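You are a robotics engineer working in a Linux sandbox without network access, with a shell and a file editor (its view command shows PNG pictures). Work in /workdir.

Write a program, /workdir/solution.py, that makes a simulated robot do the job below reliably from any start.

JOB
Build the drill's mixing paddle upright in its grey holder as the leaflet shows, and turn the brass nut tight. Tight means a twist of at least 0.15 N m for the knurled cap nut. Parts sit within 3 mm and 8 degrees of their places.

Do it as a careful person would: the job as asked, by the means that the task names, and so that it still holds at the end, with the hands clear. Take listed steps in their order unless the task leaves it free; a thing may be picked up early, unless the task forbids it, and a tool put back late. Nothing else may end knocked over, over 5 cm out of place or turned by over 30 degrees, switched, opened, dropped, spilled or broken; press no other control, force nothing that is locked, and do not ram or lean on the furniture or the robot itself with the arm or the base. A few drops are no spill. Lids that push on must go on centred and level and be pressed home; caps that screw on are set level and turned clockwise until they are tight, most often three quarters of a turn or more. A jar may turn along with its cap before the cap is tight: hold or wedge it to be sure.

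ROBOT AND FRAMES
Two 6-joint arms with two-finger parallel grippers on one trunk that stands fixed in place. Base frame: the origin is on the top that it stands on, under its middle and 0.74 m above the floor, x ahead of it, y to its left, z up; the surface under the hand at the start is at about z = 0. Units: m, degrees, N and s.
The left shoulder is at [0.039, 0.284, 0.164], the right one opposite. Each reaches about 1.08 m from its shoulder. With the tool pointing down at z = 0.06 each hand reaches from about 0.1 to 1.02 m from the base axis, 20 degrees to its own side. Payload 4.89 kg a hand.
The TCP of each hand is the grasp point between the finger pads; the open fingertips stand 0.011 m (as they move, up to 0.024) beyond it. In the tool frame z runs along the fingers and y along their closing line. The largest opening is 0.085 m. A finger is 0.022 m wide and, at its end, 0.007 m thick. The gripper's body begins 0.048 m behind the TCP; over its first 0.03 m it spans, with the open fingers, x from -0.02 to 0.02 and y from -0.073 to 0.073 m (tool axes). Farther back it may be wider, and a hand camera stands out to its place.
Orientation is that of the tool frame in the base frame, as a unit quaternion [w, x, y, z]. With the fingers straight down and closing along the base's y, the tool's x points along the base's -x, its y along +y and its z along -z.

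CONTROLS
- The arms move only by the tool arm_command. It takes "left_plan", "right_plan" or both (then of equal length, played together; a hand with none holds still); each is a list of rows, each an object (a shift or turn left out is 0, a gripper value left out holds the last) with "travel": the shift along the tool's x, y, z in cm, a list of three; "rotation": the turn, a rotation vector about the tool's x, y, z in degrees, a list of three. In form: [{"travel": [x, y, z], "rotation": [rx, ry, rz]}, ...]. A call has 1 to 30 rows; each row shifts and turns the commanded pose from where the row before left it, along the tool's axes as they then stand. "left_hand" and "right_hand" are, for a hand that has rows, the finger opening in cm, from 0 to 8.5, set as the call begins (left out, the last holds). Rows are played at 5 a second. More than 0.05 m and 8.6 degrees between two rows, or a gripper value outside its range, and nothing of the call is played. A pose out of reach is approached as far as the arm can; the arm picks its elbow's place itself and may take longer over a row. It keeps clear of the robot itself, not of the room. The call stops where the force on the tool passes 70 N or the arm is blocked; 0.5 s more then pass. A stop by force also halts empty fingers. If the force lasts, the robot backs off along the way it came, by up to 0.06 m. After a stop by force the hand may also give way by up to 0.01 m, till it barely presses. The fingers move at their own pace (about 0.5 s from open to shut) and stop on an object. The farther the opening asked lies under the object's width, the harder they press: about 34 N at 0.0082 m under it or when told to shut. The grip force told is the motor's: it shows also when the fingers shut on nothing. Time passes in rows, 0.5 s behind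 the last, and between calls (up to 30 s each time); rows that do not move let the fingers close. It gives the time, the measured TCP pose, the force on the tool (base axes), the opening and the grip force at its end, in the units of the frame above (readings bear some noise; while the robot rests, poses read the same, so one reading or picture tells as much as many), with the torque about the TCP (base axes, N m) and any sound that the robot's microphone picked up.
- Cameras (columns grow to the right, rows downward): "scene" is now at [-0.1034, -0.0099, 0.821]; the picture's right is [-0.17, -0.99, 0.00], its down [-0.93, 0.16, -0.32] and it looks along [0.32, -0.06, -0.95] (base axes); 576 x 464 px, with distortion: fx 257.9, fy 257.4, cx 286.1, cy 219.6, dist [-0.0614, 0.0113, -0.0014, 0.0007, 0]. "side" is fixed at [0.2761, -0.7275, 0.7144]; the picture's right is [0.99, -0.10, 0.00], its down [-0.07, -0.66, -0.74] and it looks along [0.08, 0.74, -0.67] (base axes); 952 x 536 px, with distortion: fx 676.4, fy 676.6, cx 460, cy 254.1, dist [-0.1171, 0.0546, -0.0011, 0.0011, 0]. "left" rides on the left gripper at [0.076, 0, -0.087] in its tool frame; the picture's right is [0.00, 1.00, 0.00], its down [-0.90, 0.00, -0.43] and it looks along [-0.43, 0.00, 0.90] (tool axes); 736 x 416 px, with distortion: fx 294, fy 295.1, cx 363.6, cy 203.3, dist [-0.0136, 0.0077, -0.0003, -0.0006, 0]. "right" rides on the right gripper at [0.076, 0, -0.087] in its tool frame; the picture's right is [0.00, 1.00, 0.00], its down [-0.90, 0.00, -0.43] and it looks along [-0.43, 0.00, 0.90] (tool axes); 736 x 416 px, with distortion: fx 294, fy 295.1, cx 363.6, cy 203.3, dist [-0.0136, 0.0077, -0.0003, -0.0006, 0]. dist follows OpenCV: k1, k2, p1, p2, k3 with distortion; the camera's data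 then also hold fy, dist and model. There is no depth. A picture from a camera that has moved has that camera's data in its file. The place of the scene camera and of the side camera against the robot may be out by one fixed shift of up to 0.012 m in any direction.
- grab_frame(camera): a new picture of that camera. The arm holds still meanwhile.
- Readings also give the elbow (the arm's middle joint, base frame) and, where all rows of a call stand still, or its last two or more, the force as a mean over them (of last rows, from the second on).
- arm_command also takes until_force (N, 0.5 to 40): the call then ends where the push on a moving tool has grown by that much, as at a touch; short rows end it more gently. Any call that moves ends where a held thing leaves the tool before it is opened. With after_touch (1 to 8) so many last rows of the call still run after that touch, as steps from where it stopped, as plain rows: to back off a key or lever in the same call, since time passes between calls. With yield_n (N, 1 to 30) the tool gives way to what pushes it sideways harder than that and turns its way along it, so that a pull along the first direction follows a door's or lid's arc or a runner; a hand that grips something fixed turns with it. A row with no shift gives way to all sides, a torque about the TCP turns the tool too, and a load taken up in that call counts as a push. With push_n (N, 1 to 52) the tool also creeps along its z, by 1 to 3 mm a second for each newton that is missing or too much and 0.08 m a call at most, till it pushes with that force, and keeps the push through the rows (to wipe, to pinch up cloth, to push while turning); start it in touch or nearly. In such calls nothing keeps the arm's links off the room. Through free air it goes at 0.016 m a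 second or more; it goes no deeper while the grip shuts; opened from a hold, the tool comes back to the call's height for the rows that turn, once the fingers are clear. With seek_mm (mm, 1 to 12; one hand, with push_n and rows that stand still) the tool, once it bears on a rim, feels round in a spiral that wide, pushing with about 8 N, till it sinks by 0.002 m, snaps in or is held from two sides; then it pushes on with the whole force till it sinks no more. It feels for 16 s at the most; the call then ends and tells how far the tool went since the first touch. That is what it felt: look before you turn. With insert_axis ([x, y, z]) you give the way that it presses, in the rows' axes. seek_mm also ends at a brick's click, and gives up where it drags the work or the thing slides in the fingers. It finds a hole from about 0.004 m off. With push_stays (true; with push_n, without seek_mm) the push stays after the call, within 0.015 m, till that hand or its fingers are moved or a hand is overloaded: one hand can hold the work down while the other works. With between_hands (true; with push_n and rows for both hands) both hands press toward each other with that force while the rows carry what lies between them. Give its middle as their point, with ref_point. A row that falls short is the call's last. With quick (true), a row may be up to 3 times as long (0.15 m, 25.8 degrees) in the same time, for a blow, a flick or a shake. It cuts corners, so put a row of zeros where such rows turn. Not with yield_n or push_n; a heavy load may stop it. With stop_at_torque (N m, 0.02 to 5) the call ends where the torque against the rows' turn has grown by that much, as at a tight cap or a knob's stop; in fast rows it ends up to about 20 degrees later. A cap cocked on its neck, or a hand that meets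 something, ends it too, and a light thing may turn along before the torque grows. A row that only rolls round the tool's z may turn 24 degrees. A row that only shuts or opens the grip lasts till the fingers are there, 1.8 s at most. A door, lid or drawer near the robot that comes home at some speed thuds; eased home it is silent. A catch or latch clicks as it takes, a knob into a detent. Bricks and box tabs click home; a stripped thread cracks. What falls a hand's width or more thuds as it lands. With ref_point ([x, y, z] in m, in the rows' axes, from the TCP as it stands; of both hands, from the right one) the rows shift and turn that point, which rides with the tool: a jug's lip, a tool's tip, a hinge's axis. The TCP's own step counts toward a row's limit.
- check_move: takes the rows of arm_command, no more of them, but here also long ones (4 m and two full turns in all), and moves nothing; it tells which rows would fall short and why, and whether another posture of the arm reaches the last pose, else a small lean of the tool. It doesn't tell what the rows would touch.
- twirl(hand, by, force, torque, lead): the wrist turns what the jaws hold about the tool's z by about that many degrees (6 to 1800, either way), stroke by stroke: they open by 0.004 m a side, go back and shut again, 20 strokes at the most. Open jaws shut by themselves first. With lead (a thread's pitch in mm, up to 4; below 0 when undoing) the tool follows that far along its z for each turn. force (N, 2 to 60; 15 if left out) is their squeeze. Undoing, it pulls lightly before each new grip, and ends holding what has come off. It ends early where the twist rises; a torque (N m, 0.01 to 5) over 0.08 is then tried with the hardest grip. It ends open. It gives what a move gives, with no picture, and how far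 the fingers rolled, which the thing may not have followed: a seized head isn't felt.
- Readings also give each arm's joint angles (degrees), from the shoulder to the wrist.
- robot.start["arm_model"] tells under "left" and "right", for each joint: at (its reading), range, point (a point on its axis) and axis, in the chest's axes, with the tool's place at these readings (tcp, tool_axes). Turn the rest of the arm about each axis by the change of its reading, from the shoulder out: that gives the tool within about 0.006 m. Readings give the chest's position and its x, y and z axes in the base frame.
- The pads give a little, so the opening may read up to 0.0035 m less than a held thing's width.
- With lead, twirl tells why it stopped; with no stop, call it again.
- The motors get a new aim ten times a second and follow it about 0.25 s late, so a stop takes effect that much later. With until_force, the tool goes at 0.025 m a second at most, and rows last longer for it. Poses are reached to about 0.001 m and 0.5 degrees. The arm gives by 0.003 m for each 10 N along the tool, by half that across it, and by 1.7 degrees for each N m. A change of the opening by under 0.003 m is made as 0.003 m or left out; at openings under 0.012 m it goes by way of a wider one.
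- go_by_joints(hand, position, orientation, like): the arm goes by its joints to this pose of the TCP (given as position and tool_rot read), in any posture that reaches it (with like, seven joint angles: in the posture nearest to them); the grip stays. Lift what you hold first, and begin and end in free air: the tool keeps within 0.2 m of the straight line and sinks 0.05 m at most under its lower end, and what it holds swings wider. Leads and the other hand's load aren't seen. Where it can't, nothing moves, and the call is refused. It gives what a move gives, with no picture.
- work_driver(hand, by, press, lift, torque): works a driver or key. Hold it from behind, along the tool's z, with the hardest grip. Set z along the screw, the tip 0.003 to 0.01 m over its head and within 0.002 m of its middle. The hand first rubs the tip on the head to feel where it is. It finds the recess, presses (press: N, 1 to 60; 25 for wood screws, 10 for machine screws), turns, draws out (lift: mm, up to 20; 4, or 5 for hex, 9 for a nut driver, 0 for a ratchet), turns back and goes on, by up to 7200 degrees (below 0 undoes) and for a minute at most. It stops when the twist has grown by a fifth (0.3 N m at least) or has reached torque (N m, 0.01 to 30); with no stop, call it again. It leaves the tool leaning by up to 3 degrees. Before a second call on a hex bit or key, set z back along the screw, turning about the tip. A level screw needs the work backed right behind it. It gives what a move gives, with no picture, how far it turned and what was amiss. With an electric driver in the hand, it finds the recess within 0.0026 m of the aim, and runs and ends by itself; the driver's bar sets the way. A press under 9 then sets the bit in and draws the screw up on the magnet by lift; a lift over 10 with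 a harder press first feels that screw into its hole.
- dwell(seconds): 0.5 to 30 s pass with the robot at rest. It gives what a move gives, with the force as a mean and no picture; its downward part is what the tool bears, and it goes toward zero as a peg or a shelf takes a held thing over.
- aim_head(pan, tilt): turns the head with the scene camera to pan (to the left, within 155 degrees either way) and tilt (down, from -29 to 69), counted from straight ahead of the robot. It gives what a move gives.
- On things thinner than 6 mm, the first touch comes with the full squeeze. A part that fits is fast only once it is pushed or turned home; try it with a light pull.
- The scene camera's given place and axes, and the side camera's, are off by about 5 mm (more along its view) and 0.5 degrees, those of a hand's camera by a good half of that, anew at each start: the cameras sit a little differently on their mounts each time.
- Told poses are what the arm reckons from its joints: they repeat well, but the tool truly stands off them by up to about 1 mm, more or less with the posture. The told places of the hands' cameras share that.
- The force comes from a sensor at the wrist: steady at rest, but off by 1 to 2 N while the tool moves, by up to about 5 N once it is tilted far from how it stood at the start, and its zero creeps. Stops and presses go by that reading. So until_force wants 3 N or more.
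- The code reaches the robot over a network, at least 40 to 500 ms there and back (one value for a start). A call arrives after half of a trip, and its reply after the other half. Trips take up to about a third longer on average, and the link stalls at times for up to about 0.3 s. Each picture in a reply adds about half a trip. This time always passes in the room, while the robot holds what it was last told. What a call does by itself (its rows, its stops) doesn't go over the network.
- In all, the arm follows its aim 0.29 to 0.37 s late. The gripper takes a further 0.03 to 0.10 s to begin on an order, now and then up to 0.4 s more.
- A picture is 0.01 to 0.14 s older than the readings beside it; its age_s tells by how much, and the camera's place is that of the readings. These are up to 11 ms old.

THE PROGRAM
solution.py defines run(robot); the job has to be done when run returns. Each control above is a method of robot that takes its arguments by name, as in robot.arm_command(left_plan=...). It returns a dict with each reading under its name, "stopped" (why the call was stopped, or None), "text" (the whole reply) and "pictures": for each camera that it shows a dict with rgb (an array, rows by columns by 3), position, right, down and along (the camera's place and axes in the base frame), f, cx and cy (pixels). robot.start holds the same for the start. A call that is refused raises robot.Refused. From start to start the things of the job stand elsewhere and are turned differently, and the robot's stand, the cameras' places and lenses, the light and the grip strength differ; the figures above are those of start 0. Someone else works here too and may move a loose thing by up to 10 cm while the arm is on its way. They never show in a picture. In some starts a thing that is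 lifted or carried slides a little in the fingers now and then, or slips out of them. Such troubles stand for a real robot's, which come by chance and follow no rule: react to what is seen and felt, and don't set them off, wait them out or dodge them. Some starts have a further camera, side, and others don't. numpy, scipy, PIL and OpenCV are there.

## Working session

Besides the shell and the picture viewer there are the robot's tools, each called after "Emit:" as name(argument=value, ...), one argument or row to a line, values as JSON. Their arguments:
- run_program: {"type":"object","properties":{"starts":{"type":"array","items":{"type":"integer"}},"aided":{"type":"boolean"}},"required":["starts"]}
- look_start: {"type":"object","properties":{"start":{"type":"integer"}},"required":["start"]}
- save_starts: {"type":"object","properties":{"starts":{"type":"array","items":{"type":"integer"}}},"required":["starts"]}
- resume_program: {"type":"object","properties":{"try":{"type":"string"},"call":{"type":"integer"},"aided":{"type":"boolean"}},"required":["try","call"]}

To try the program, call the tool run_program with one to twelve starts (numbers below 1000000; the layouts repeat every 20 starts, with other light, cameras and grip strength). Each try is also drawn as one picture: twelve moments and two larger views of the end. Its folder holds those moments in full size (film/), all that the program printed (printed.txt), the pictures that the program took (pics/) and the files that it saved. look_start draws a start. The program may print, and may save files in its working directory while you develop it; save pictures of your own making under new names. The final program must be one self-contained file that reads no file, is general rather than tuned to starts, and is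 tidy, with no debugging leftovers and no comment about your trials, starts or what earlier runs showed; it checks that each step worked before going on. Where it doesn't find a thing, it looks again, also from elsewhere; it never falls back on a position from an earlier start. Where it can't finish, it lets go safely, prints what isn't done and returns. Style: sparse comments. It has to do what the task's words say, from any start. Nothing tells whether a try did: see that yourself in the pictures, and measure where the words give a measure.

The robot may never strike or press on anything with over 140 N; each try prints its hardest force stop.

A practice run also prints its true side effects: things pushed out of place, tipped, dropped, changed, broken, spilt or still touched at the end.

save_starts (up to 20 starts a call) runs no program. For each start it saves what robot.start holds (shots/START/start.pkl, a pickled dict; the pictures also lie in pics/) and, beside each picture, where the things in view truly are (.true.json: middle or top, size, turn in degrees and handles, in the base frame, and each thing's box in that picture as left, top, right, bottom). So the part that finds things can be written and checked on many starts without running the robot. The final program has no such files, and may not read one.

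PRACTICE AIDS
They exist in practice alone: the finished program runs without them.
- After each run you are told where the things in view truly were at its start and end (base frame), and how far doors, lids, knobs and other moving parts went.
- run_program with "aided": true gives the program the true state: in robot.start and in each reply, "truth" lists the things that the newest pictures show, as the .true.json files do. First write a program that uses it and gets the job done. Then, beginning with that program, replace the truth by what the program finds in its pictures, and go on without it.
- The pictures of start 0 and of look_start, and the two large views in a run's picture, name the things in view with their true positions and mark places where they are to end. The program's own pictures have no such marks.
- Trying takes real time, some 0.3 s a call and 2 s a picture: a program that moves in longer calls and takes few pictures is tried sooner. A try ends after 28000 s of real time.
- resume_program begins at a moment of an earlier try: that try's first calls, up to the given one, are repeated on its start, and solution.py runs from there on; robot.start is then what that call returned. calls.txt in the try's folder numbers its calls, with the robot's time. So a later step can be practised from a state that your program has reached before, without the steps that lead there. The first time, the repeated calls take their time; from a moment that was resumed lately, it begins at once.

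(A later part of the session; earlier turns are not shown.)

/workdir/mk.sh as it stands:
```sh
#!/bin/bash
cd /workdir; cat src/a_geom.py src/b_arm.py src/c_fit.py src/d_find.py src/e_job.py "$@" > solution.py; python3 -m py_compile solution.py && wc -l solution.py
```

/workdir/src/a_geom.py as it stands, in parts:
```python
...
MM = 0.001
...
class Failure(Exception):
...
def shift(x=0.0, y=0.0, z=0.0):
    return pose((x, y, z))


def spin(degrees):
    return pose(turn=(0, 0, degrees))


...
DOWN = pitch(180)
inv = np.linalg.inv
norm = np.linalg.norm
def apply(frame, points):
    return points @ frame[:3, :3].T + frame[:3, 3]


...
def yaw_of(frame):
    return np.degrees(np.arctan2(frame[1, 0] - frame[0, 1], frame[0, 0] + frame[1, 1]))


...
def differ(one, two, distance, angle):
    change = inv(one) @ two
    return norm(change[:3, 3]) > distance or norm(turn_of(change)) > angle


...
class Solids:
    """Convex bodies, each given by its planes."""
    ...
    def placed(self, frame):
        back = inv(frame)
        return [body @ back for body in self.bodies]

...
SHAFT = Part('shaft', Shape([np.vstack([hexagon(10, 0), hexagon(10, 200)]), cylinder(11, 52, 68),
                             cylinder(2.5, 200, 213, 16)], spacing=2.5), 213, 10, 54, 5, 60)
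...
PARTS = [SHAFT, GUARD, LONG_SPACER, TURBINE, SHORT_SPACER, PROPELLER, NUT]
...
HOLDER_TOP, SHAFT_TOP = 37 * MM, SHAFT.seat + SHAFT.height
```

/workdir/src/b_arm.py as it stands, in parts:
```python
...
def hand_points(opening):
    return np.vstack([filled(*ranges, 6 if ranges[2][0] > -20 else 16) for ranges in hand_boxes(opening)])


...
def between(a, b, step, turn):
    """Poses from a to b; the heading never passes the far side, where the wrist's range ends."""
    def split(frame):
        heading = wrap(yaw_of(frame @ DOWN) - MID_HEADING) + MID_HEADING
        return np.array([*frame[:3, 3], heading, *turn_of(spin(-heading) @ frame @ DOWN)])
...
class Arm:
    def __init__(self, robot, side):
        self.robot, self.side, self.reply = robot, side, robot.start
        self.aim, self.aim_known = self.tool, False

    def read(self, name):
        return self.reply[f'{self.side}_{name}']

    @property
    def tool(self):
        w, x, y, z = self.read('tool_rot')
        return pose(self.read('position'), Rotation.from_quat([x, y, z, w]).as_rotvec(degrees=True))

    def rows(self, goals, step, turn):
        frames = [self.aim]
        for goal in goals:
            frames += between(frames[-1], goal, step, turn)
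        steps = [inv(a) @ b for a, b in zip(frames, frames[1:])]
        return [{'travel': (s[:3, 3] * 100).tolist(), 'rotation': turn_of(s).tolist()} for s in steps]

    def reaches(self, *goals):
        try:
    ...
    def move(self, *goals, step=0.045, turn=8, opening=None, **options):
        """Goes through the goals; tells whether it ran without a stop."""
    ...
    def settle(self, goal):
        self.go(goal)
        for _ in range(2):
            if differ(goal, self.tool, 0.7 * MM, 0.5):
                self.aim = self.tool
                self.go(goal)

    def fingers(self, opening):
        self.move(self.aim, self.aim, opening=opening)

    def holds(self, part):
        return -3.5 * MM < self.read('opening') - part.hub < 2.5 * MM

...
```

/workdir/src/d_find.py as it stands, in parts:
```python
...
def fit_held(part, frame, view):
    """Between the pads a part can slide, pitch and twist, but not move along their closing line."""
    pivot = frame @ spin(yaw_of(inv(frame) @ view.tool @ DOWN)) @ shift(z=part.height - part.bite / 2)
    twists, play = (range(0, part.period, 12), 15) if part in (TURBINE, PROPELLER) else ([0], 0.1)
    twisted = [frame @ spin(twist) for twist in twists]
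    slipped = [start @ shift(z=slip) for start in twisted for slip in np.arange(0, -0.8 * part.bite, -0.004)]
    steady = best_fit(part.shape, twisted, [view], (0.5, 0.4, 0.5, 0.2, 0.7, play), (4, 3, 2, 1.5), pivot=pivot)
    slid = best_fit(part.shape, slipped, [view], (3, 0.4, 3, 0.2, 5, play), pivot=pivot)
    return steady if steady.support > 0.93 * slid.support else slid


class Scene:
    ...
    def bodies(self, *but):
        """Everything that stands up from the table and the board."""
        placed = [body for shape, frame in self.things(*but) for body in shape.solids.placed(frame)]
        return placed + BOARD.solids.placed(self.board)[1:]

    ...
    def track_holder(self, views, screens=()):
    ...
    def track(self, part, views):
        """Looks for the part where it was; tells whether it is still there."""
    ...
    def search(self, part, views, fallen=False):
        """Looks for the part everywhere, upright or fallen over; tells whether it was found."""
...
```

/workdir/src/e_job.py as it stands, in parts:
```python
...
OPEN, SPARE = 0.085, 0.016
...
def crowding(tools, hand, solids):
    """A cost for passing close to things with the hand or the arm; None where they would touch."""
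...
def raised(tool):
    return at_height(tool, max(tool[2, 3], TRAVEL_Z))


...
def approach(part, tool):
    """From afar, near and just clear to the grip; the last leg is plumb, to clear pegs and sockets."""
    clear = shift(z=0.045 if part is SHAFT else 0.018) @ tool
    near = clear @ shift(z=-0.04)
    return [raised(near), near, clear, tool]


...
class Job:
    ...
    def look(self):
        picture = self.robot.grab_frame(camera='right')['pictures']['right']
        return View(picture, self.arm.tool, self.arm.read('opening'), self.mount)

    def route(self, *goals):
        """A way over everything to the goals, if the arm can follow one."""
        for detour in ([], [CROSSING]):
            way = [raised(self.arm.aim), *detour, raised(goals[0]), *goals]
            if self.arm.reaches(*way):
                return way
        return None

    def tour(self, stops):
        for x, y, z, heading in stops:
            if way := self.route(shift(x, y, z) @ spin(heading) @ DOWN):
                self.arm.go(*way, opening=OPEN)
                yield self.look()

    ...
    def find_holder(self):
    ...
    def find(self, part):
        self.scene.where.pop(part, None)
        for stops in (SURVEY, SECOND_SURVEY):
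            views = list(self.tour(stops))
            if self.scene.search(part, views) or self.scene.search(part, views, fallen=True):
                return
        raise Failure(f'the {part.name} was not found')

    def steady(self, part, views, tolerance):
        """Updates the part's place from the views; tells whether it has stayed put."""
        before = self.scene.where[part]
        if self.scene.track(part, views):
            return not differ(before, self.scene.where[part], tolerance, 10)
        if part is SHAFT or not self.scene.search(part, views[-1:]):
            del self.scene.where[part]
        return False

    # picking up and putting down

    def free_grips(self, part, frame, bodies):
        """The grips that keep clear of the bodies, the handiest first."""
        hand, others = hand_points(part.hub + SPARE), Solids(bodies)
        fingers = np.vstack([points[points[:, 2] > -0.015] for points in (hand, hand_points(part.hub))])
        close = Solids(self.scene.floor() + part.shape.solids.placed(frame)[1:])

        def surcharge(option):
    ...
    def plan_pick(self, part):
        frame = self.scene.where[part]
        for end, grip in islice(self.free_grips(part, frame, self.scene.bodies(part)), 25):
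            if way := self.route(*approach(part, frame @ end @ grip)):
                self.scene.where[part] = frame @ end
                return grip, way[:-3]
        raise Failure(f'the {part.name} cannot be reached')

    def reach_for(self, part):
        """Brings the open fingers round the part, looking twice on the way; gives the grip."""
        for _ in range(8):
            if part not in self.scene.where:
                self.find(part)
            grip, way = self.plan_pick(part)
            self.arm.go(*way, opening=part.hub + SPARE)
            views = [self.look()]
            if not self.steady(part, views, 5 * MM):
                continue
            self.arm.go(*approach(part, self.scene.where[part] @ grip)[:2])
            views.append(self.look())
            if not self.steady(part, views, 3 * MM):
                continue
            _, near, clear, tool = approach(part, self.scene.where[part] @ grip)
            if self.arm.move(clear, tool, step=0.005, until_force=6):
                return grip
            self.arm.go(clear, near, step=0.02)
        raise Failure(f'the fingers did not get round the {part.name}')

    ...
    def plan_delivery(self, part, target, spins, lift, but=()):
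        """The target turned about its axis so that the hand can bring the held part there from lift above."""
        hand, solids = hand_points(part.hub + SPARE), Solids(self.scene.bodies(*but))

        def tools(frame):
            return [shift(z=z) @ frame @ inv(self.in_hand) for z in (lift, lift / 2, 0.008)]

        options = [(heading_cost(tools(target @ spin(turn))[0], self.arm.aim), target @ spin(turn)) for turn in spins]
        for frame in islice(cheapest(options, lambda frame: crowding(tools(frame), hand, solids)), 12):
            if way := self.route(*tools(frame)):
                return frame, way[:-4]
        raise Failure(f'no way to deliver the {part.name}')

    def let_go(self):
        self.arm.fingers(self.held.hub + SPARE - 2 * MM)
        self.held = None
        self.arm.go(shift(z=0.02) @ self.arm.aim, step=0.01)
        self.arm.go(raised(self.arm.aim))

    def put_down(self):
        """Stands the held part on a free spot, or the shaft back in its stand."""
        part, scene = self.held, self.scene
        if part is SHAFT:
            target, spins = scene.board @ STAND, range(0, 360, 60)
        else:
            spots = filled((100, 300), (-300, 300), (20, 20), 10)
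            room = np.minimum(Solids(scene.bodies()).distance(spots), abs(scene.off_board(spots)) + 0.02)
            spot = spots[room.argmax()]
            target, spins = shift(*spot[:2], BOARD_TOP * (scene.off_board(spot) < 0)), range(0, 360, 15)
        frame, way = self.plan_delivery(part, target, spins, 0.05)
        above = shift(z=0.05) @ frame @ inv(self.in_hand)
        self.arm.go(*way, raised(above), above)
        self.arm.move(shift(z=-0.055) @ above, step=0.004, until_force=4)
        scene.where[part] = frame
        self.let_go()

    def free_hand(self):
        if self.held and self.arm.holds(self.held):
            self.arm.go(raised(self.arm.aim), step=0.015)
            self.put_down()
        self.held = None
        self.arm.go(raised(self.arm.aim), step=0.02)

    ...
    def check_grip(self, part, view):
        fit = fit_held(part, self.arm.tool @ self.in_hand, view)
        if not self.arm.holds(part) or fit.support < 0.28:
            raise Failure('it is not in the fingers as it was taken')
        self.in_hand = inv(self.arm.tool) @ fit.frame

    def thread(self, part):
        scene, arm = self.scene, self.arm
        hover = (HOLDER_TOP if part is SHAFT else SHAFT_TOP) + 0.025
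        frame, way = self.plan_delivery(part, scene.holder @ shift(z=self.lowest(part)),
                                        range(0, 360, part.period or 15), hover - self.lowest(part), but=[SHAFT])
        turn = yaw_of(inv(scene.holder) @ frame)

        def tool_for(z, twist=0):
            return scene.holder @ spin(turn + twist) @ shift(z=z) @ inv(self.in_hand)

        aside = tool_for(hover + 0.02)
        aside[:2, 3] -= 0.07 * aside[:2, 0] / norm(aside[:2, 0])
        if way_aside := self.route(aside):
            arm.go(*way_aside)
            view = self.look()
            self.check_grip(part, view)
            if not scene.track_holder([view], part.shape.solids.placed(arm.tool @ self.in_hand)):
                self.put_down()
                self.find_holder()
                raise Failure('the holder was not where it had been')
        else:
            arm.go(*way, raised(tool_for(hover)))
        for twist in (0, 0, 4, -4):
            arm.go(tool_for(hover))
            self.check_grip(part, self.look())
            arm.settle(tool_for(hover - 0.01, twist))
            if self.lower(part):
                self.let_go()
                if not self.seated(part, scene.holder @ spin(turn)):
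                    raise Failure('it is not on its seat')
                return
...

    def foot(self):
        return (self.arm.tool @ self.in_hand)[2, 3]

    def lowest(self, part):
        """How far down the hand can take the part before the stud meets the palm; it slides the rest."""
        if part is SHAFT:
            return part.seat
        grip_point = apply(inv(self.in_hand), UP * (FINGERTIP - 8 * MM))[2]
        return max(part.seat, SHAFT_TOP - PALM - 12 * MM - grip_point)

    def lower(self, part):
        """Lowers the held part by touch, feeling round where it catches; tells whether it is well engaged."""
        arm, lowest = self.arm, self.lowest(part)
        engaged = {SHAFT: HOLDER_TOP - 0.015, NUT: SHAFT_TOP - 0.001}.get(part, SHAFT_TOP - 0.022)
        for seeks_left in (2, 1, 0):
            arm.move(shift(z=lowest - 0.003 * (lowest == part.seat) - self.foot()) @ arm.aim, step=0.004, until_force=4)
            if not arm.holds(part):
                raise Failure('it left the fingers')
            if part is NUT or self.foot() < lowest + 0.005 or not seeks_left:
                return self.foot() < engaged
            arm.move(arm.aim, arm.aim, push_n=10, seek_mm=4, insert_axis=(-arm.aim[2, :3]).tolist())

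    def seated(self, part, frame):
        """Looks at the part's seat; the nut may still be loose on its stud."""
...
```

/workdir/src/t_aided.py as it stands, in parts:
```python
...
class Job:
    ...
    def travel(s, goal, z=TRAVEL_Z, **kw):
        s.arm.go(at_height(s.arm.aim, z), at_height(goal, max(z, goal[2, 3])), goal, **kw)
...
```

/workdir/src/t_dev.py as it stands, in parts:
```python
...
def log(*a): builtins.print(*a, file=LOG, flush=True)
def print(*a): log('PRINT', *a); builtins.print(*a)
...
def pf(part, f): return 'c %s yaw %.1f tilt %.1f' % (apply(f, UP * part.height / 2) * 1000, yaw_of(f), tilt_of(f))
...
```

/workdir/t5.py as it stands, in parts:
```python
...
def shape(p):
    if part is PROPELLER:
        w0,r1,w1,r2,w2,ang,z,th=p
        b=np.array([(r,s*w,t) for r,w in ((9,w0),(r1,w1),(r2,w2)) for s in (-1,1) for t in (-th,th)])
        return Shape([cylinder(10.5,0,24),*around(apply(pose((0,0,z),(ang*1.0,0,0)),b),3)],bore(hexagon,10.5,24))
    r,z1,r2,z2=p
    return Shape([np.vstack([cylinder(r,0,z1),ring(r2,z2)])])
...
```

```bash
cd /workdir && python3 - <<'E'
def sub(p,pairs):
    s=open(p).read()
    for a,b in pairs:
        assert a in s,(p,a); s=s.replace(a,b)
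    open(p,'w').write(s)
def block(p,a,b,new):
    s=open(p).read(); i=s.index(a); j=s.index(b,i); open(p,'w').write(s[:i]+new+s[j:])
sub('src/b_arm.py',[('''    def holds(self, part):
''','''    @property
    def laden(self):
        return self.read('opening') > 2 * MM

    def holds(self, part):
''')])
sub('src/d_find.py',[("np.arange(0, -0.8 * part.bite, -0.004)","np.arange(0, -part.bite, -0.004)")])
block('src/e_job.py',"    def steady(self","    # picking up",'''    def steady(self, part, views, tolerance):
        """Adds a look to the views of the part and updates its place; tells whether it has stayed put."""
        before = self.scene.where[part]
        views[:] = *views[-2:], self.look()
        if self.scene.track(part, views):
            return not differ(before, self.scene.where[part], tolerance, 10)
        del views[:-1], self.scene.where[part]
        self.scene.search(part, views)
        return False

''')
block('src/e_job.py',"    def reach_for(self","            _, near, clear, tool",'''    def reach_for(self, part):
        """Brings the open fingers round the part, looking twice on the way; gives the grip."""
        views = []
        for _ in range(8):
            if part not in self.scene.where:
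                views = []
                self.find(part)
            grip, way = self.plan_pick(part)
            self.arm.go(*way, opening=part.hub + SPARE)
            if not self.steady(part, views, 12 * MM):
                continue
            self.arm.go(*approach(part, self.scene.where[part] @ grip)[:2])
            if not self.steady(part, views, 3 * MM):
                continue
''')
sub('src/e_job.py',[("if self.held and self.arm.holds(self.held):","if self.held and self.arm.laden:"),
("if not self.arm.holds(part) or fit.support < 0.28:","if not self.arm.laden or fit.support < 0.28:"),
("""            if not arm.holds(part):
                raise Failure('it left""","""            if not arm.laden:
                raise Failure('it left"""),
("""        aside = tool_for(hover + 0.02)
        aside[:2, 3] -= 0.07 * aside[:2, 0] / norm(aside[:2, 0])
        if way_aside := self.route(aside):
""","""        above = tool_for(hover + 0.02)
        asides = [shift(*apply(spin(yaw_of(above @ DOWN)), np.array([0.07, side, 0]))) @ above for side in (-0.07, 0.07)]
        asides.sort(key=lambda aside: norm(aside[:2, 3] - arm.aim[:2, 3]))
        hand, solids = hand_points(part.hub), Solids(scene.bodies())
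        if way_aside := next(filter(None, (self.route(aside) for aside in asides if crowding([aside], hand, solids) == 0)), None):
"""),
("for twist in (0, 0, 4, -4):","for twist in (0, 0, 6, -6, 12, -12, 22, -22) if part.period else (0, 0, 0):"),
])
E
cat > src/t_drop.py <<'E'

# ---- forced drops (dev only)
RNG = []; DROPPED = set(); DROP_PARTS = PARTS; DROP_P = 1.0
_go = Arm.go
def go(s, *goals, **k):
    job = JOB[0]
    if not RNG: RNG.append(np.random.default_rng(int(abs(s.robot.start['pictures']['right']['rgb'].astype(int).sum()))))
    rng = RNG[0]
    if s is job.arm and job.held in DROP_PARTS and job.held not in DROPPED and traceback.extract_stack()[-2].name in ('thread', 'pick', 'bring', 'aim_at_stack') and rng.random() < 0.3:
        frames = [s.aim]
        for g in goals: frames += between(frames[-1], g, 0.045, 8)
        part = job.held; DROPPED.add(part); n = rng.integers(1, len(frames))
        _go(s, *frames[1:n + 1]); at = s.tool @ job.in_hand
        s.move(*(frames[n + 1:n + 4] or [s.aim]), s.aim, opening=part.hub + 0.006); s.move(s.aim, s.aim, s.aim, s.aim); s.fingers(0)
        log('DROP', part.name, 'from', pf(part, at), 'holder', job.scene.holder[:2, 3] * 1000)
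        raise Failure('forced drop')
    return _go(s, *goals, **k)
Arm.go = go
E
./mk.sh src/t_dev.py src/t_drop.py
```

```text
1253 solution.py
```

```bash
cd /workdir && cat > ed.py <<'E'
def sub(p,*pairs):
    p='src/'+p; s=open(p).read()
    for a,b in pairs:
        assert s.count(a)==1,(p,s.count(a),a); s=s.replace(a,b)
    open(p,'w').write(s)
def block(p,a,b,new):
    p='src/'+p; s=open(p).read(); i=s.index(a); j=s.index(b,i) if b else len(s); open(p,'w').write(s[:i]+new+s[j:])
E
python3 - <<'E'
from ed import *
block('e_job.py',"    def thread(self","    def foot(self",'''    def aim_at_stack(self, part, above):
        """Checks the grip and the holder's place from beside it, where the held part does not hide it."""
        scene, arm = self.scene, self.arm
        load = np.vstack([hand_points(part.hub), apply(self.in_hand, part.shape.points)])
        ahead = spin(yaw_of(above @ DOWN))
        asides = [shift(*apply(ahead, np.array([0.07, side, 0]))) @ above for side in (-0.07, 0.07)]
        for aside in sorted(asides, key=lambda aside: norm(aside[:2, 3] - arm.aim[:2, 3])):
            if crowding([aside], load, Solids(scene.bodies())) == 0 and (way := self.route(aside)):
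                arm.go(*way)
                view = self.look()
                self.check_grip(part, view)
                if not scene.track_holder([view], part.shape.solids.placed(arm.tool @ self.in_hand)):
                    self.put_down()
                    self.find_holder()
                    raise Failure('the holder was not where it had been')
                return

    def thread(self, part):
        scene, arm = self.scene, self.arm
        hover = (HOLDER_TOP if part is SHAFT else SHAFT_TOP) + 0.025
        frame = self.plan_delivery(part, scene.holder @ shift(z=self.lowest(part)),
                                   range(0, 360, part.period or 15), hover - self.lowest(part), but=[SHAFT])
        turn = yaw_of(inv(scene.holder) @ frame)

        def tool_for(z, twist=0):
            return scene.holder @ spin(turn + twist) @ shift(z=z) @ inv(self.in_hand)

        self.aim_at_stack(part, raised(tool_for(hover)))
        self.travel(tool_for(hover))
        for twist in (0, 0, 6, -6, 12, -12, 22, -22) if part.period else (0, 0, 0):
            self.check_grip(part, self.look())
            arm.settle(tool_for(hover - 0.01, twist))
            if self.lower(part):
                self.let_go()
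                if not self.seated(part, scene.holder @ spin(turn)):
                    raise Failure('it is not on its seat')
                return
            arm.go(shift(z=hover - self.foot()) @ arm.aim, step=0.01)
        raise Failure('it does not go on')

''')
sub('e_job.py',('''            if way := self.route(*tools(frame)):
                return frame, way[:-4]
''','''            if self.route(*tools(frame)):
                return frame
'''),
('''        frame, way = self.plan_delivery(part, target, spins, 0.05)
        above = shift(z=0.05) @ frame @ inv(self.in_hand)
        self.arm.go(*way, raised(above), above)
''','''        frame = self.plan_delivery(part, target, spins, 0.05)
        above = shift(z=0.05) @ frame @ inv(self.in_hand)
        self.travel(above)
'''),
('''    def tour(self''','''    def travel(self, goal):
        if not (way := self.route(goal)):
            raise Failure('the arm finds no way')
        self.arm.go(*way)

    def tour(self'''))
E
sed -i "s/'bring'/'travel'/" src/t_drop.py; ./mk.sh src/t_dev.py src/t_drop.py
```

```text
1262 solution.py
```

Emit:
run_program(
  starts=[11,13,14,15,16,17],
  aided=true,
)

```text
start 11: the program ran to its end; ended at 177 s after 100 calls; force stops 0; side effects: none; picture: runs/016_start11/film.png
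truly, at the start (base frame, m): paddle holder middle [0.19, -0.183, 0.019], turned -101.0 degrees; paddle shaft middle [0.225, -0.03, 0.114], turned -90.0 degrees; splash guard middle [0.238, 0.202, 0.019], turned -123.0 degrees; long spacer middle [0.234, 0.017, 0.031], turned -178.0 degrees; six-blade turbine middle [0.058, 0.183, 0.018], turned -175.0 degrees; short spacer middle [0.163, -0.007, 0.018], turned -138.0 degrees; three-blade propeller middle [0.121, 0.088, 0.02], turned -153.0 degrees; knurled cap nut middle [0.081, -0.156, 0.009], turned -43.0 degrees; paddle leaflet middle [0.454, 0.034, 0.133], turned -93.0 degrees
truly, at the end (base frame, m): paddle holder middle [0.19, -0.183, 0.019], turned -101.0 degrees; paddle shaft middle [0.225, -0.03, 0.114], turned -91.0 degrees; splash guard middle [0.238, 0.202, 0.019], turned -123.0 degrees; long spacer middle [0.234, 0.017, 0.031], turned -178.0 degrees; six-blade turbine middle [0.058, 0.183, 0.018], turned -175.0 degrees; short spacer middle [0.163, -0.007, 0.018], turned -138.0 degrees; three-blade propeller middle [0.121, 0.088, 0.02], turned -153.0 degrees; knurled cap nut middle [0.081, -0.156, 0.009], turned -43.0 degrees; paddle parts board middle [0.17, 0.075, 0.02], turned -90.0 degrees; paddle leaflet middle [0.454, 0.034, 0.133], turned -93.0 degrees
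shaft: forced drop; trying again
shaft: the shaft cannot be reached; trying again
shaft: the shaft cannot be reached; trying again
shaft: the shaft cannot be reached; trying again
Stopped: the shaft cannot be reached. Not done: shaft, splash guard, long spacer, turbine, short spacer, propeller, cap nut, tightening the nut

start 13: the program ran to its end; ended at 275 s after 208 calls; force stops 0; side effects: none; picture: runs/016_start13/film.png
truly, at the start (base frame, m): paddle holder middle [0.161, -0.178, 0.019], turned -9.0 degrees; paddle shaft middle [0.225, -0.03, 0.114], turned -90.0 degrees; splash guard middle [0.165, 0.178, 0.019], turned -90.0 degrees; long spacer middle [0.243, 0.012, 0.031], turned 133.0 degrees; six-blade turbine middle [0.054, 0.257, 0.012], turned -166.0 degrees; short spacer middle [0.165, 0.045, 0.018], turned -90.0 degrees; three-blade propeller middle [0.105, 0.077, 0.02], turned -70.0 degrees; knurled cap nut middle [0.155, -0.024, 0.017], turned -81.0 degrees; paddle leaflet middle [0.41, 0.053, 0.133], turned -88.0 degrees
truly, at the end (base frame, m): paddle holder middle [0.161, -0.178, 0.019], turned -9.0 degrees; paddle shaft middle [0.161, -0.178, 0.111], turned -69.0 degrees; splash guard middle [0.161, -0.178, 0.084], turned -95.0 degrees; long spacer middle [0.162, -0.178, 0.118], turned 122.0 degrees; six-blade turbine middle [0.056, 0.299, 0.012], turned -116.0 degrees; short spacer middle [0.165, 0.045, 0.018], turned -90.0 degrees; three-blade propeller middle [0.105, 0.077, 0.02], turned -70.0 degrees; knurled cap nut middle [0.155, -0.024, 0.017], turned -81.0 degrees; paddle parts board middle [0.17, 0.075, 0.02], turned -90.0 degrees; paddle leaflet middle [0.41, 0.053, 0.133], turned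 -88.0 degrees
shaft: forced drop; trying again
long spacer: forced drop; trying again
turbine: forced drop; trying again
turbine: the turbine cannot be reached; trying again
turbine: the turbine cannot be reached; trying again
turbine: the turbine cannot be reached; trying again
Stopped: the turbine cannot be reached. Not done: turbine, short spacer, propeller, cap nut, tightening the nut

start 14: the program ran to its end; ended at 168 s after 109 calls; force stops 0; side effects: none; picture: runs/016_start14/film.png
truly, at the start (base frame, m): paddle holder middle [0.224, -0.19, 0.019], turned -28.0 degrees; paddle shaft middle [0.225, -0.03, 0.114], turned -90.0 degrees; splash guard middle [0.24, 0.139, 0.019], turned 20.0 degrees; long spacer middle [0.264, 0.017, 0.031], turned -162.0 degrees; six-blade turbine middle [0.074, 0.169, 0.02], turned -78.0 degrees; short spacer middle [0.158, -0.005, 0.018], turned -166.0 degrees; three-blade propeller middle [0.095, 0.077, 0.02], turned -94.0 degrees; knurled cap nut middle [0.151, -0.058, 0.017], turned -118.0 degrees; paddle leaflet middle [0.459, 0.029, 0.133], turned -94.0 degrees
truly, at the end (base frame, m): paddle holder middle [0.224, -0.19, 0.019], turned -28.0 degrees; paddle shaft middle [0.224, -0.19, 0.111], turned -88.0 degrees; splash guard middle [0.173, -0.005, 0.038], turned -22.0 degrees; long spacer middle [0.264, 0.017, 0.031], turned -162.0 degrees; six-blade turbine middle [0.074, 0.169, 0.02], turned -78.0 degrees; short spacer middle [0.095, -0.055, 0.018], turned 155.0 degrees; three-blade propeller middle [0.095, 0.077, 0.02], turned -94.0 degrees; knurled cap nut middle [0.151, -0.058, 0.017], turned -118.0 degrees; paddle leaflet middle [0.459, 0.029, 0.133], turned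 -94.0 degrees; paddle parts board middle [0.17, 0.075, 0.02], turned -90.0 degrees
splash guard: forced drop; trying again
splash guard: the splash guard cannot be reached; trying again
splash guard: the splash guard cannot be reached; trying again
splash guard: the splash guard cannot be reached; trying again
Stopped: the splash guard cannot be reached. Not done: splash guard, long spacer, turbine, short spacer, propeller, cap nut, tightening the nut

start 15: the program ran to its end; ended at 393 s after 279 calls; force stops 0; side effects: none; picture: runs/016_start15/film.png
truly, at the start (base frame, m): paddle holder middle [0.224, -0.261, 0.019], turned 167.0 degrees; paddle shaft middle [0.225, -0.08, 0.114], turned -90.0 degrees; splash guard middle [0.26, 0.154, 0.019], turned -90.0 degrees; long spacer middle [0.315, -0.036, 0.023], turned 92.0 degrees; six-blade turbine middle [0.122, 0.215, 0.012], turned -131.0 degrees; short spacer middle [0.167, -0.025, 0.018], turned -149.0 degrees; three-blade propeller middle [0.104, 0.013, 0.02], turned -176.0 degrees; knurled cap nut middle [0.086, -0.174, 0.009], turned 126.0 degrees; paddle leaflet middle [0.458, -0.026, 0.133], turned -85.0 degrees
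truly, at the end (base frame, m): paddle holder middle [0.224, -0.261, 0.019], turned 167.0 degrees; paddle shaft middle [0.224, -0.261, 0.111], turned -73.0 degrees; splash guard middle [0.224, -0.261, 0.084], turned -91.0 degrees; long spacer middle [0.224, -0.261, 0.118], turned 119.0 degrees; six-blade turbine middle [0.224, -0.261, 0.152], turned -133.0 degrees; short spacer middle [-0.006, -0.62, 0.009], turned 43.0 degrees; three-blade propeller middle [0.104, 0.013, 0.02], turned -176.0 degrees; knurled cap nut middle [0.086, -0.174, 0.009], turned 126.0 degrees; paddle leaflet middle [0.458, -0.026, 0.133], turned -85.0 degrees; paddle parts board middle [0.17, 0.025, 0.02], turned -90.0 degrees
shaft: forced drop; trying again
long spacer: forced drop; trying again
turbine: forced drop; trying again
short spacer: forced drop; trying again
short spacer: the short spacer cannot be reached; trying again
short spacer: the short spacer cannot be reached; trying again
short spacer: the short spacer cannot be reached; trying again
Stopped: the short spacer cannot be reached. Not done: short spacer, propeller, cap nut, tightening the nut

start 16: the program ran to its end; ended at 118 s after 82 calls; force stops 0; side effects: none; picture: runs/016_start16/film.png
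truly, at the start (base frame, m): paddle holder middle [0.167, -0.164, 0.019], turned 10.0 degrees; paddle shaft middle [0.225, -0.03, 0.114], turned -90.0 degrees; splash guard middle [0.221, 0.223, 0.018], turned -107.0 degrees; long spacer middle [0.23, 0.045, 0.031], turned -90.0 degrees; six-blade turbine middle [0.09, 0.224, 0.018], turned -50.0 degrees; short spacer middle [0.08, -0.136, 0.01], turned -82.0 degrees; three-blade propeller middle [0.105, 0.077, 0.02], turned -70.0 degrees; knurled cap nut middle [0.149, -0.031, 0.017], turned -69.0 degrees; paddle leaflet middle [0.411, 0.091, 0.133], turned -89.0 degrees
truly, at the end (base frame, m): paddle holder middle [0.167, -0.164, 0.019], turned 10.0 degrees; paddle shaft middle [0.192, -0.08, 0.009], turned -97.0 degrees; splash guard middle [0.221, 0.223, 0.018], turned -107.0 degrees; long spacer middle [0.23, 0.045, 0.031], turned -90.0 degrees; six-blade turbine middle [0.09, 0.224, 0.018], turned -50.0 degrees; short spacer middle [0.08, -0.136, 0.01], turned -82.0 degrees; three-blade propeller middle [0.105, 0.077, 0.02], turned -70.0 degrees; knurled cap nut middle [0.149, -0.031, 0.017], turned -69.0 degrees; paddle parts board middle [0.17, 0.075, 0.02], turned -90.0 degrees; paddle leaflet middle [0.411, 0.091, 0.133], turned -89.0 degrees
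shaft: forced drop; trying again
shaft: the shaft cannot be reached; trying again
shaft: the shaft cannot be reached; trying again
shaft: the shaft cannot be reached; trying again
Stopped: the shaft cannot be reached. Not done: shaft, splash guard, long spacer, turbine, short spacer, propeller, cap nut, tightening the nut

start 17: the program ran to its end; ended at 396 s after 255 calls; force stops 0; side effects: none; picture: runs/016_start17/film.png
truly, at the start (base frame, m): paddle holder middle [0.214, -0.171, 0.019], turned 58.0 degrees; paddle shaft middle [0.225, -0.03, 0.114], turned -90.0 degrees; splash guard middle [0.247, 0.236, 0.017], turned -5.0 degrees; long spacer middle [0.299, 0.015, 0.023], turned -169.0 degrees; six-blade turbine middle [0.067, 0.26, 0.012], turned -56.0 degrees; short spacer middle [0.165, 0.045, 0.018], turned -90.0 degrees; three-blade propeller middle [0.105, 0.077, 0.02], turned -70.0 degrees; knurled cap nut middle [0.152, -0.026, 0.017], turned -63.0 degrees; paddle leaflet middle [0.432, 0.029, 0.133], turned -87.0 degrees; paddle parts board middle [0.17, 0.075, 0.02], turned -90.0 degrees
truly, at the end (base frame, m): paddle holder middle [0.214, -0.171, 0.019], turned 58.0 degrees; paddle shaft middle [0.225, -0.03, 0.114], turned -89.0 degrees; splash guard middle [0.247, 0.236, 0.017], turned -5.0 degrees; long spacer middle [0.299, 0.015, 0.023], turned -169.0 degrees; six-blade turbine middle [0.067, 0.26, 0.012], turned -56.0 degrees; short spacer middle [0.165, 0.045, 0.018], turned -90.0 degrees; three-blade propeller middle [0.105, 0.077, 0.02], turned -70.0 degrees; knurled cap nut middle [0.152, -0.026, 0.017], turned -63.0 degrees; paddle leaflet middle [0.432, 0.029, 0.133], turned -87.0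 degrees; paddle parts board middle [0.17, 0.075, 0.02], turned -90.0 degrees
shaft: forced drop; trying again
shaft: the shaft was not found; trying again
shaft: the shaft was not found; trying again
shaft: the shaft cannot be reached; trying again
Stopped: the shaft cannot be reached. Not done: shaft, splash guard, long spacer, turbine, short spacer, propeller, cap nut, tightening the nut
```

```bash
cd /workdir && for s in 11 13 14 15 16 17; do echo "== $s"; awk '/^DROP/{print; n=0; on=1; next} on&&/^(search|track |plan_pick|fit_built.* c \[.*\|)/{ if(n<4) print "    "$0; n++}' runs/016_start$s/log.txt | cut -c1-170; done
```

```text
== 11
DROP shaft from c [223.5 -30.4 222.8] yaw 89.8 tilt 0.8 holder [ 188.9 -182.7]
    search shaft  False  | true c [225. -30. 114.] yaw -91.0 tilt 0
    search shaft fallen False  | true c [225. -30. 114.] yaw -91.0 tilt 0
    search shaft  False  | true c [225. -30. 114.] yaw -91.0 tilt 0
    search shaft fallen True c [ -37.6 -231.3   91.1] yaw -51.4 tilt 147.8 | true c [225. -30. 114.] yaw -91.0 tilt 0
== 13
DROP shaft from c [224.3 -31.1 158.2] yaw 90.4 tilt 0.7 holder [ 161.  -177.9]
    plan_pick == shaft lean 0 z 182.5
    track shaft True c [224.8 -31.3 114.5] yaw 89.9 tilt 0.6 | true c [225. -31. 114.] yaw -89.0 tilt 0
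    track shaft True c [224.9 -31.4 114.5] yaw 89.9 tilt 0.6 | true c [225. -31. 114.] yaw -89.0 tilt 0
    fit_built shaft c [ 161.4 -177.2  109.8] yaw 111.5 tilt 0.1 | true c [ 161. -178.  111.] yaw -68.0 tilt 0
DROP long spacer from c [243.9  11.6  48.2] yaw 11.2 tilt 0.2 holder [ 161.3 -178.2]
    plan_pick == long spacer lean 8 z 47.8
    track long spacer True c [ 301.7 -299.7   22.5] yaw 13.6 tilt 0.0 | true c [ 301. -299.   23.] yaw 140.0 tilt 0
    track long spacer True c [ 301.  -299.8   22.5] yaw 16.6 tilt 0.0 | true c [ 301. -299.   23.] yaw 140.0 tilt 0
    fit_built long spacer c [ 161.3 -178.5  118.1] yaw 7.5 tilt 0.0 | true c [ 162. -178.  118.] yaw 122.0 tilt 0
DROP turbine from c [ 53.6 255.7 273.3] yaw 14.3 tilt 0.1 holder [ 161.3 -178.1]
    search turbine  False  | true c [ 56. 299.  12.] yaw -116.0 tilt 180
    search turbine fallen True c [ 56.3 298.9  13.3] yaw -129.5 tilt 179.0 | true c [ 56. 299.  12.] yaw -116.0 tilt 180
    plan_pick FAILED the turbine cannot be reached
    plan_pick FAILED the turbine cannot be reached
== 14
DROP splash guard from c [222.  -15.  281.7] yaw 2.9 tilt 0.1 holder [ 224.3 -189.9]
    search splash guard  False  | true c [173.  -5.  38.] yaw -22.0 tilt 24
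    search splash guard fallen True c [180.4  -7.5  21. ] yaw -37.7 tilt 155.4 | true c [173.  -5.  38.] yaw -22.0 tilt 24
    plan_pick FAILED the splash guard cannot be reached
    plan_pick FAILED the splash guard cannot be reached
== 15
DROP shaft from c [226.  -80.5 136.3] yaw 90.1 tilt 0.5 holder [ 225.  -261.7]
    plan_pick == shaft lean 0 z 182.5
    track shaft True c [225.8 -76.7 114.5] yaw 90.1 tilt 1.1 | true c [228. -72. 114.] yaw -90.0 tilt 5
    track shaft True c [227.2 -73.7 114.4] yaw 90.1 tilt 2.5 | true c [228. -72. 114.] yaw -90.0 tilt 5
    fit_built shaft c [ 224.7 -261.4  113.5] yaw 141.1 tilt 0.1 | true c [ 224. -261.  111.] yaw -73.0 tilt 0
DROP long spacer from c [ 225.1 -261.6  265.4] yaw 32.6 tilt 0.2 holder [ 224.4 -261.7]
    fit_built long spacer c [ 224.2 -261.6  118.3] yaw 173.5 tilt 0.0 | true c [ 224. -261.  118.] yaw 118.0 tilt 0
    plan_pick == turbine lean 0 z 38.5
    track turbine True c [121.9 214.3  12. ] yaw 49.7 tilt 0.0 | true c [122. 215.  12.] yaw -131.0 tilt 0
    track turbine True c [121.9 214.9  12. ] yaw 49.1 tilt 0.0 | true c [122. 215.  12.] yaw -131.0 tilt 0
DROP turbine from c [122.3 214.6  29.6] yaw 49.1 tilt 0.1 holder [ 224.5 -261.2]
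    search turbine  True c [124.1 209.4  12. ] yaw 49.2 tilt 0.0 | true c [124. 209.  12.] yaw -131.0 tilt 0
    plan_pick == turbine lean 0 z 38.5
    track turbine True c [124.4 209.1  12. ] yaw 49.5 tilt 0.0 | true c [124. 209.  12.] yaw -131.0 tilt 0
    track turbine True c [124.3 209.3  12. ] yaw 49.2 tilt 0.0 | true c [124. 209.  12.] yaw -131.0 tilt 0
DROP short spacer from c [ 210.9 -162.9  281.7] yaw -27.9 tilt 0.1 holder [ 224.3 -261. ]
    search short spacer  False  | true c [  -6. -620.    9.] yaw 43.0 tilt 90
    search short spacer fallen False  | true c [  -6. -620.    9.] yaw 43.0 tilt 90
    search short spacer  False  | true c [  -6. -620.    9.] yaw 43.0 tilt 90
    search short spacer fallen True c [ 227.  -111.8   11.3] yaw 84.8 tilt 63.0 | true c [  -6. -620.    9.] yaw 43.0 tilt 90
== 16
DROP shaft from c [223.7 -31.1 224.2] yaw 89.6 tilt 0.5 holder [ 168.1 -163.5]
    search shaft  True c [ -1.3 434.5 102. ] yaw 18.6 tilt 19.0 | true c [192. -80.   9.] yaw -97.0 tilt 93
    plan_pick FAILED the shaft cannot be reached
    plan_pick FAILED the shaft cannot be reached
    plan_pick FAILED the shaft cannot be reached
== 17
DROP shaft from c [224.9 -30.1 196.7] yaw 90.7 tilt 0.5 holder [ 214.6 -171.2]
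    search shaft  False  | true c [225. -30. 114.] yaw -89.0 tilt 0
    search shaft fallen False  | true c [225. -30. 114.] yaw -89.0 tilt 0
    search shaft  True c [ -45.1 -225.4  105. ] yaw 7.1 tilt 17.0 | true c [225. -30. 114.] yaw -89.0 tilt 0
    plan_pick == shaft lean 0 z 182.5
```

```bash
cd /workdir && ./mk.sh src/t_dev.py && cat > ev.py <<'E'
import sys,glob,re
for d in sorted(glob.glob('runs/%s_start*'%sys.argv[1]),key=lambda d:int(d.split('start')[1])):
    L=open(d+'/log.txt').read().split('\n'); out=[]; part=None; t0=None; op=None; last=''
    for l in L:
        if l.startswith('plan_pick =='): part=l.split('== ')[1].split(' lean')[0]
        m=re.match(r'   #(\d+) t(\d+) .*?\[(.*?)\] tilt.* op ([\d.]+)',l)
        if m:
            t=int(m[2]); o=float(m[4])
            if "'right_hand': 0}" in l: t0=t; op=o; p0=m[3]
            elif 'right_hand' in l or 'twirl' in l: t0=None
            elif t0 is not None and (abs(o-op)>0.0015 or 'left the tool' in l): out.append('GRIP %s #%s +%ds op %.1f->%.1f from [%s] at [%s] %s'%(part,m[1],t-t0,op*1e3,o*1e3,p0,m[3],'thud'*('thud' in l))); op=o
            if 'seek_mm' in l: out.append('seek %s #%s'%(part,m[1]))
        m=re.match(r'  held support (\S+) (\w+) shift \[(.*?)\] turn \[(.*?)\]',l)
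        if m:
            s=[abs(float(x)) for x in m[3].split()]; r=[abs(float(x)) for x in m[4].split()]
            if max(s)>3 or max(r)>5 or float(m[1])<0.4: out.append('slid %s %s [%s] [%s]'%(part,m[1],m[3],m[4]))
        if l.startswith('PRINT') and 'is tight' not in l: out.append(l[6:120])
        if re.match(r'track [a-z ]+ False',l): out.append(l[:6]+part+' lost')
    print(d.split('_')[1]+':','\n    '.join(out))
E
```

```text
1244 solution.py
```

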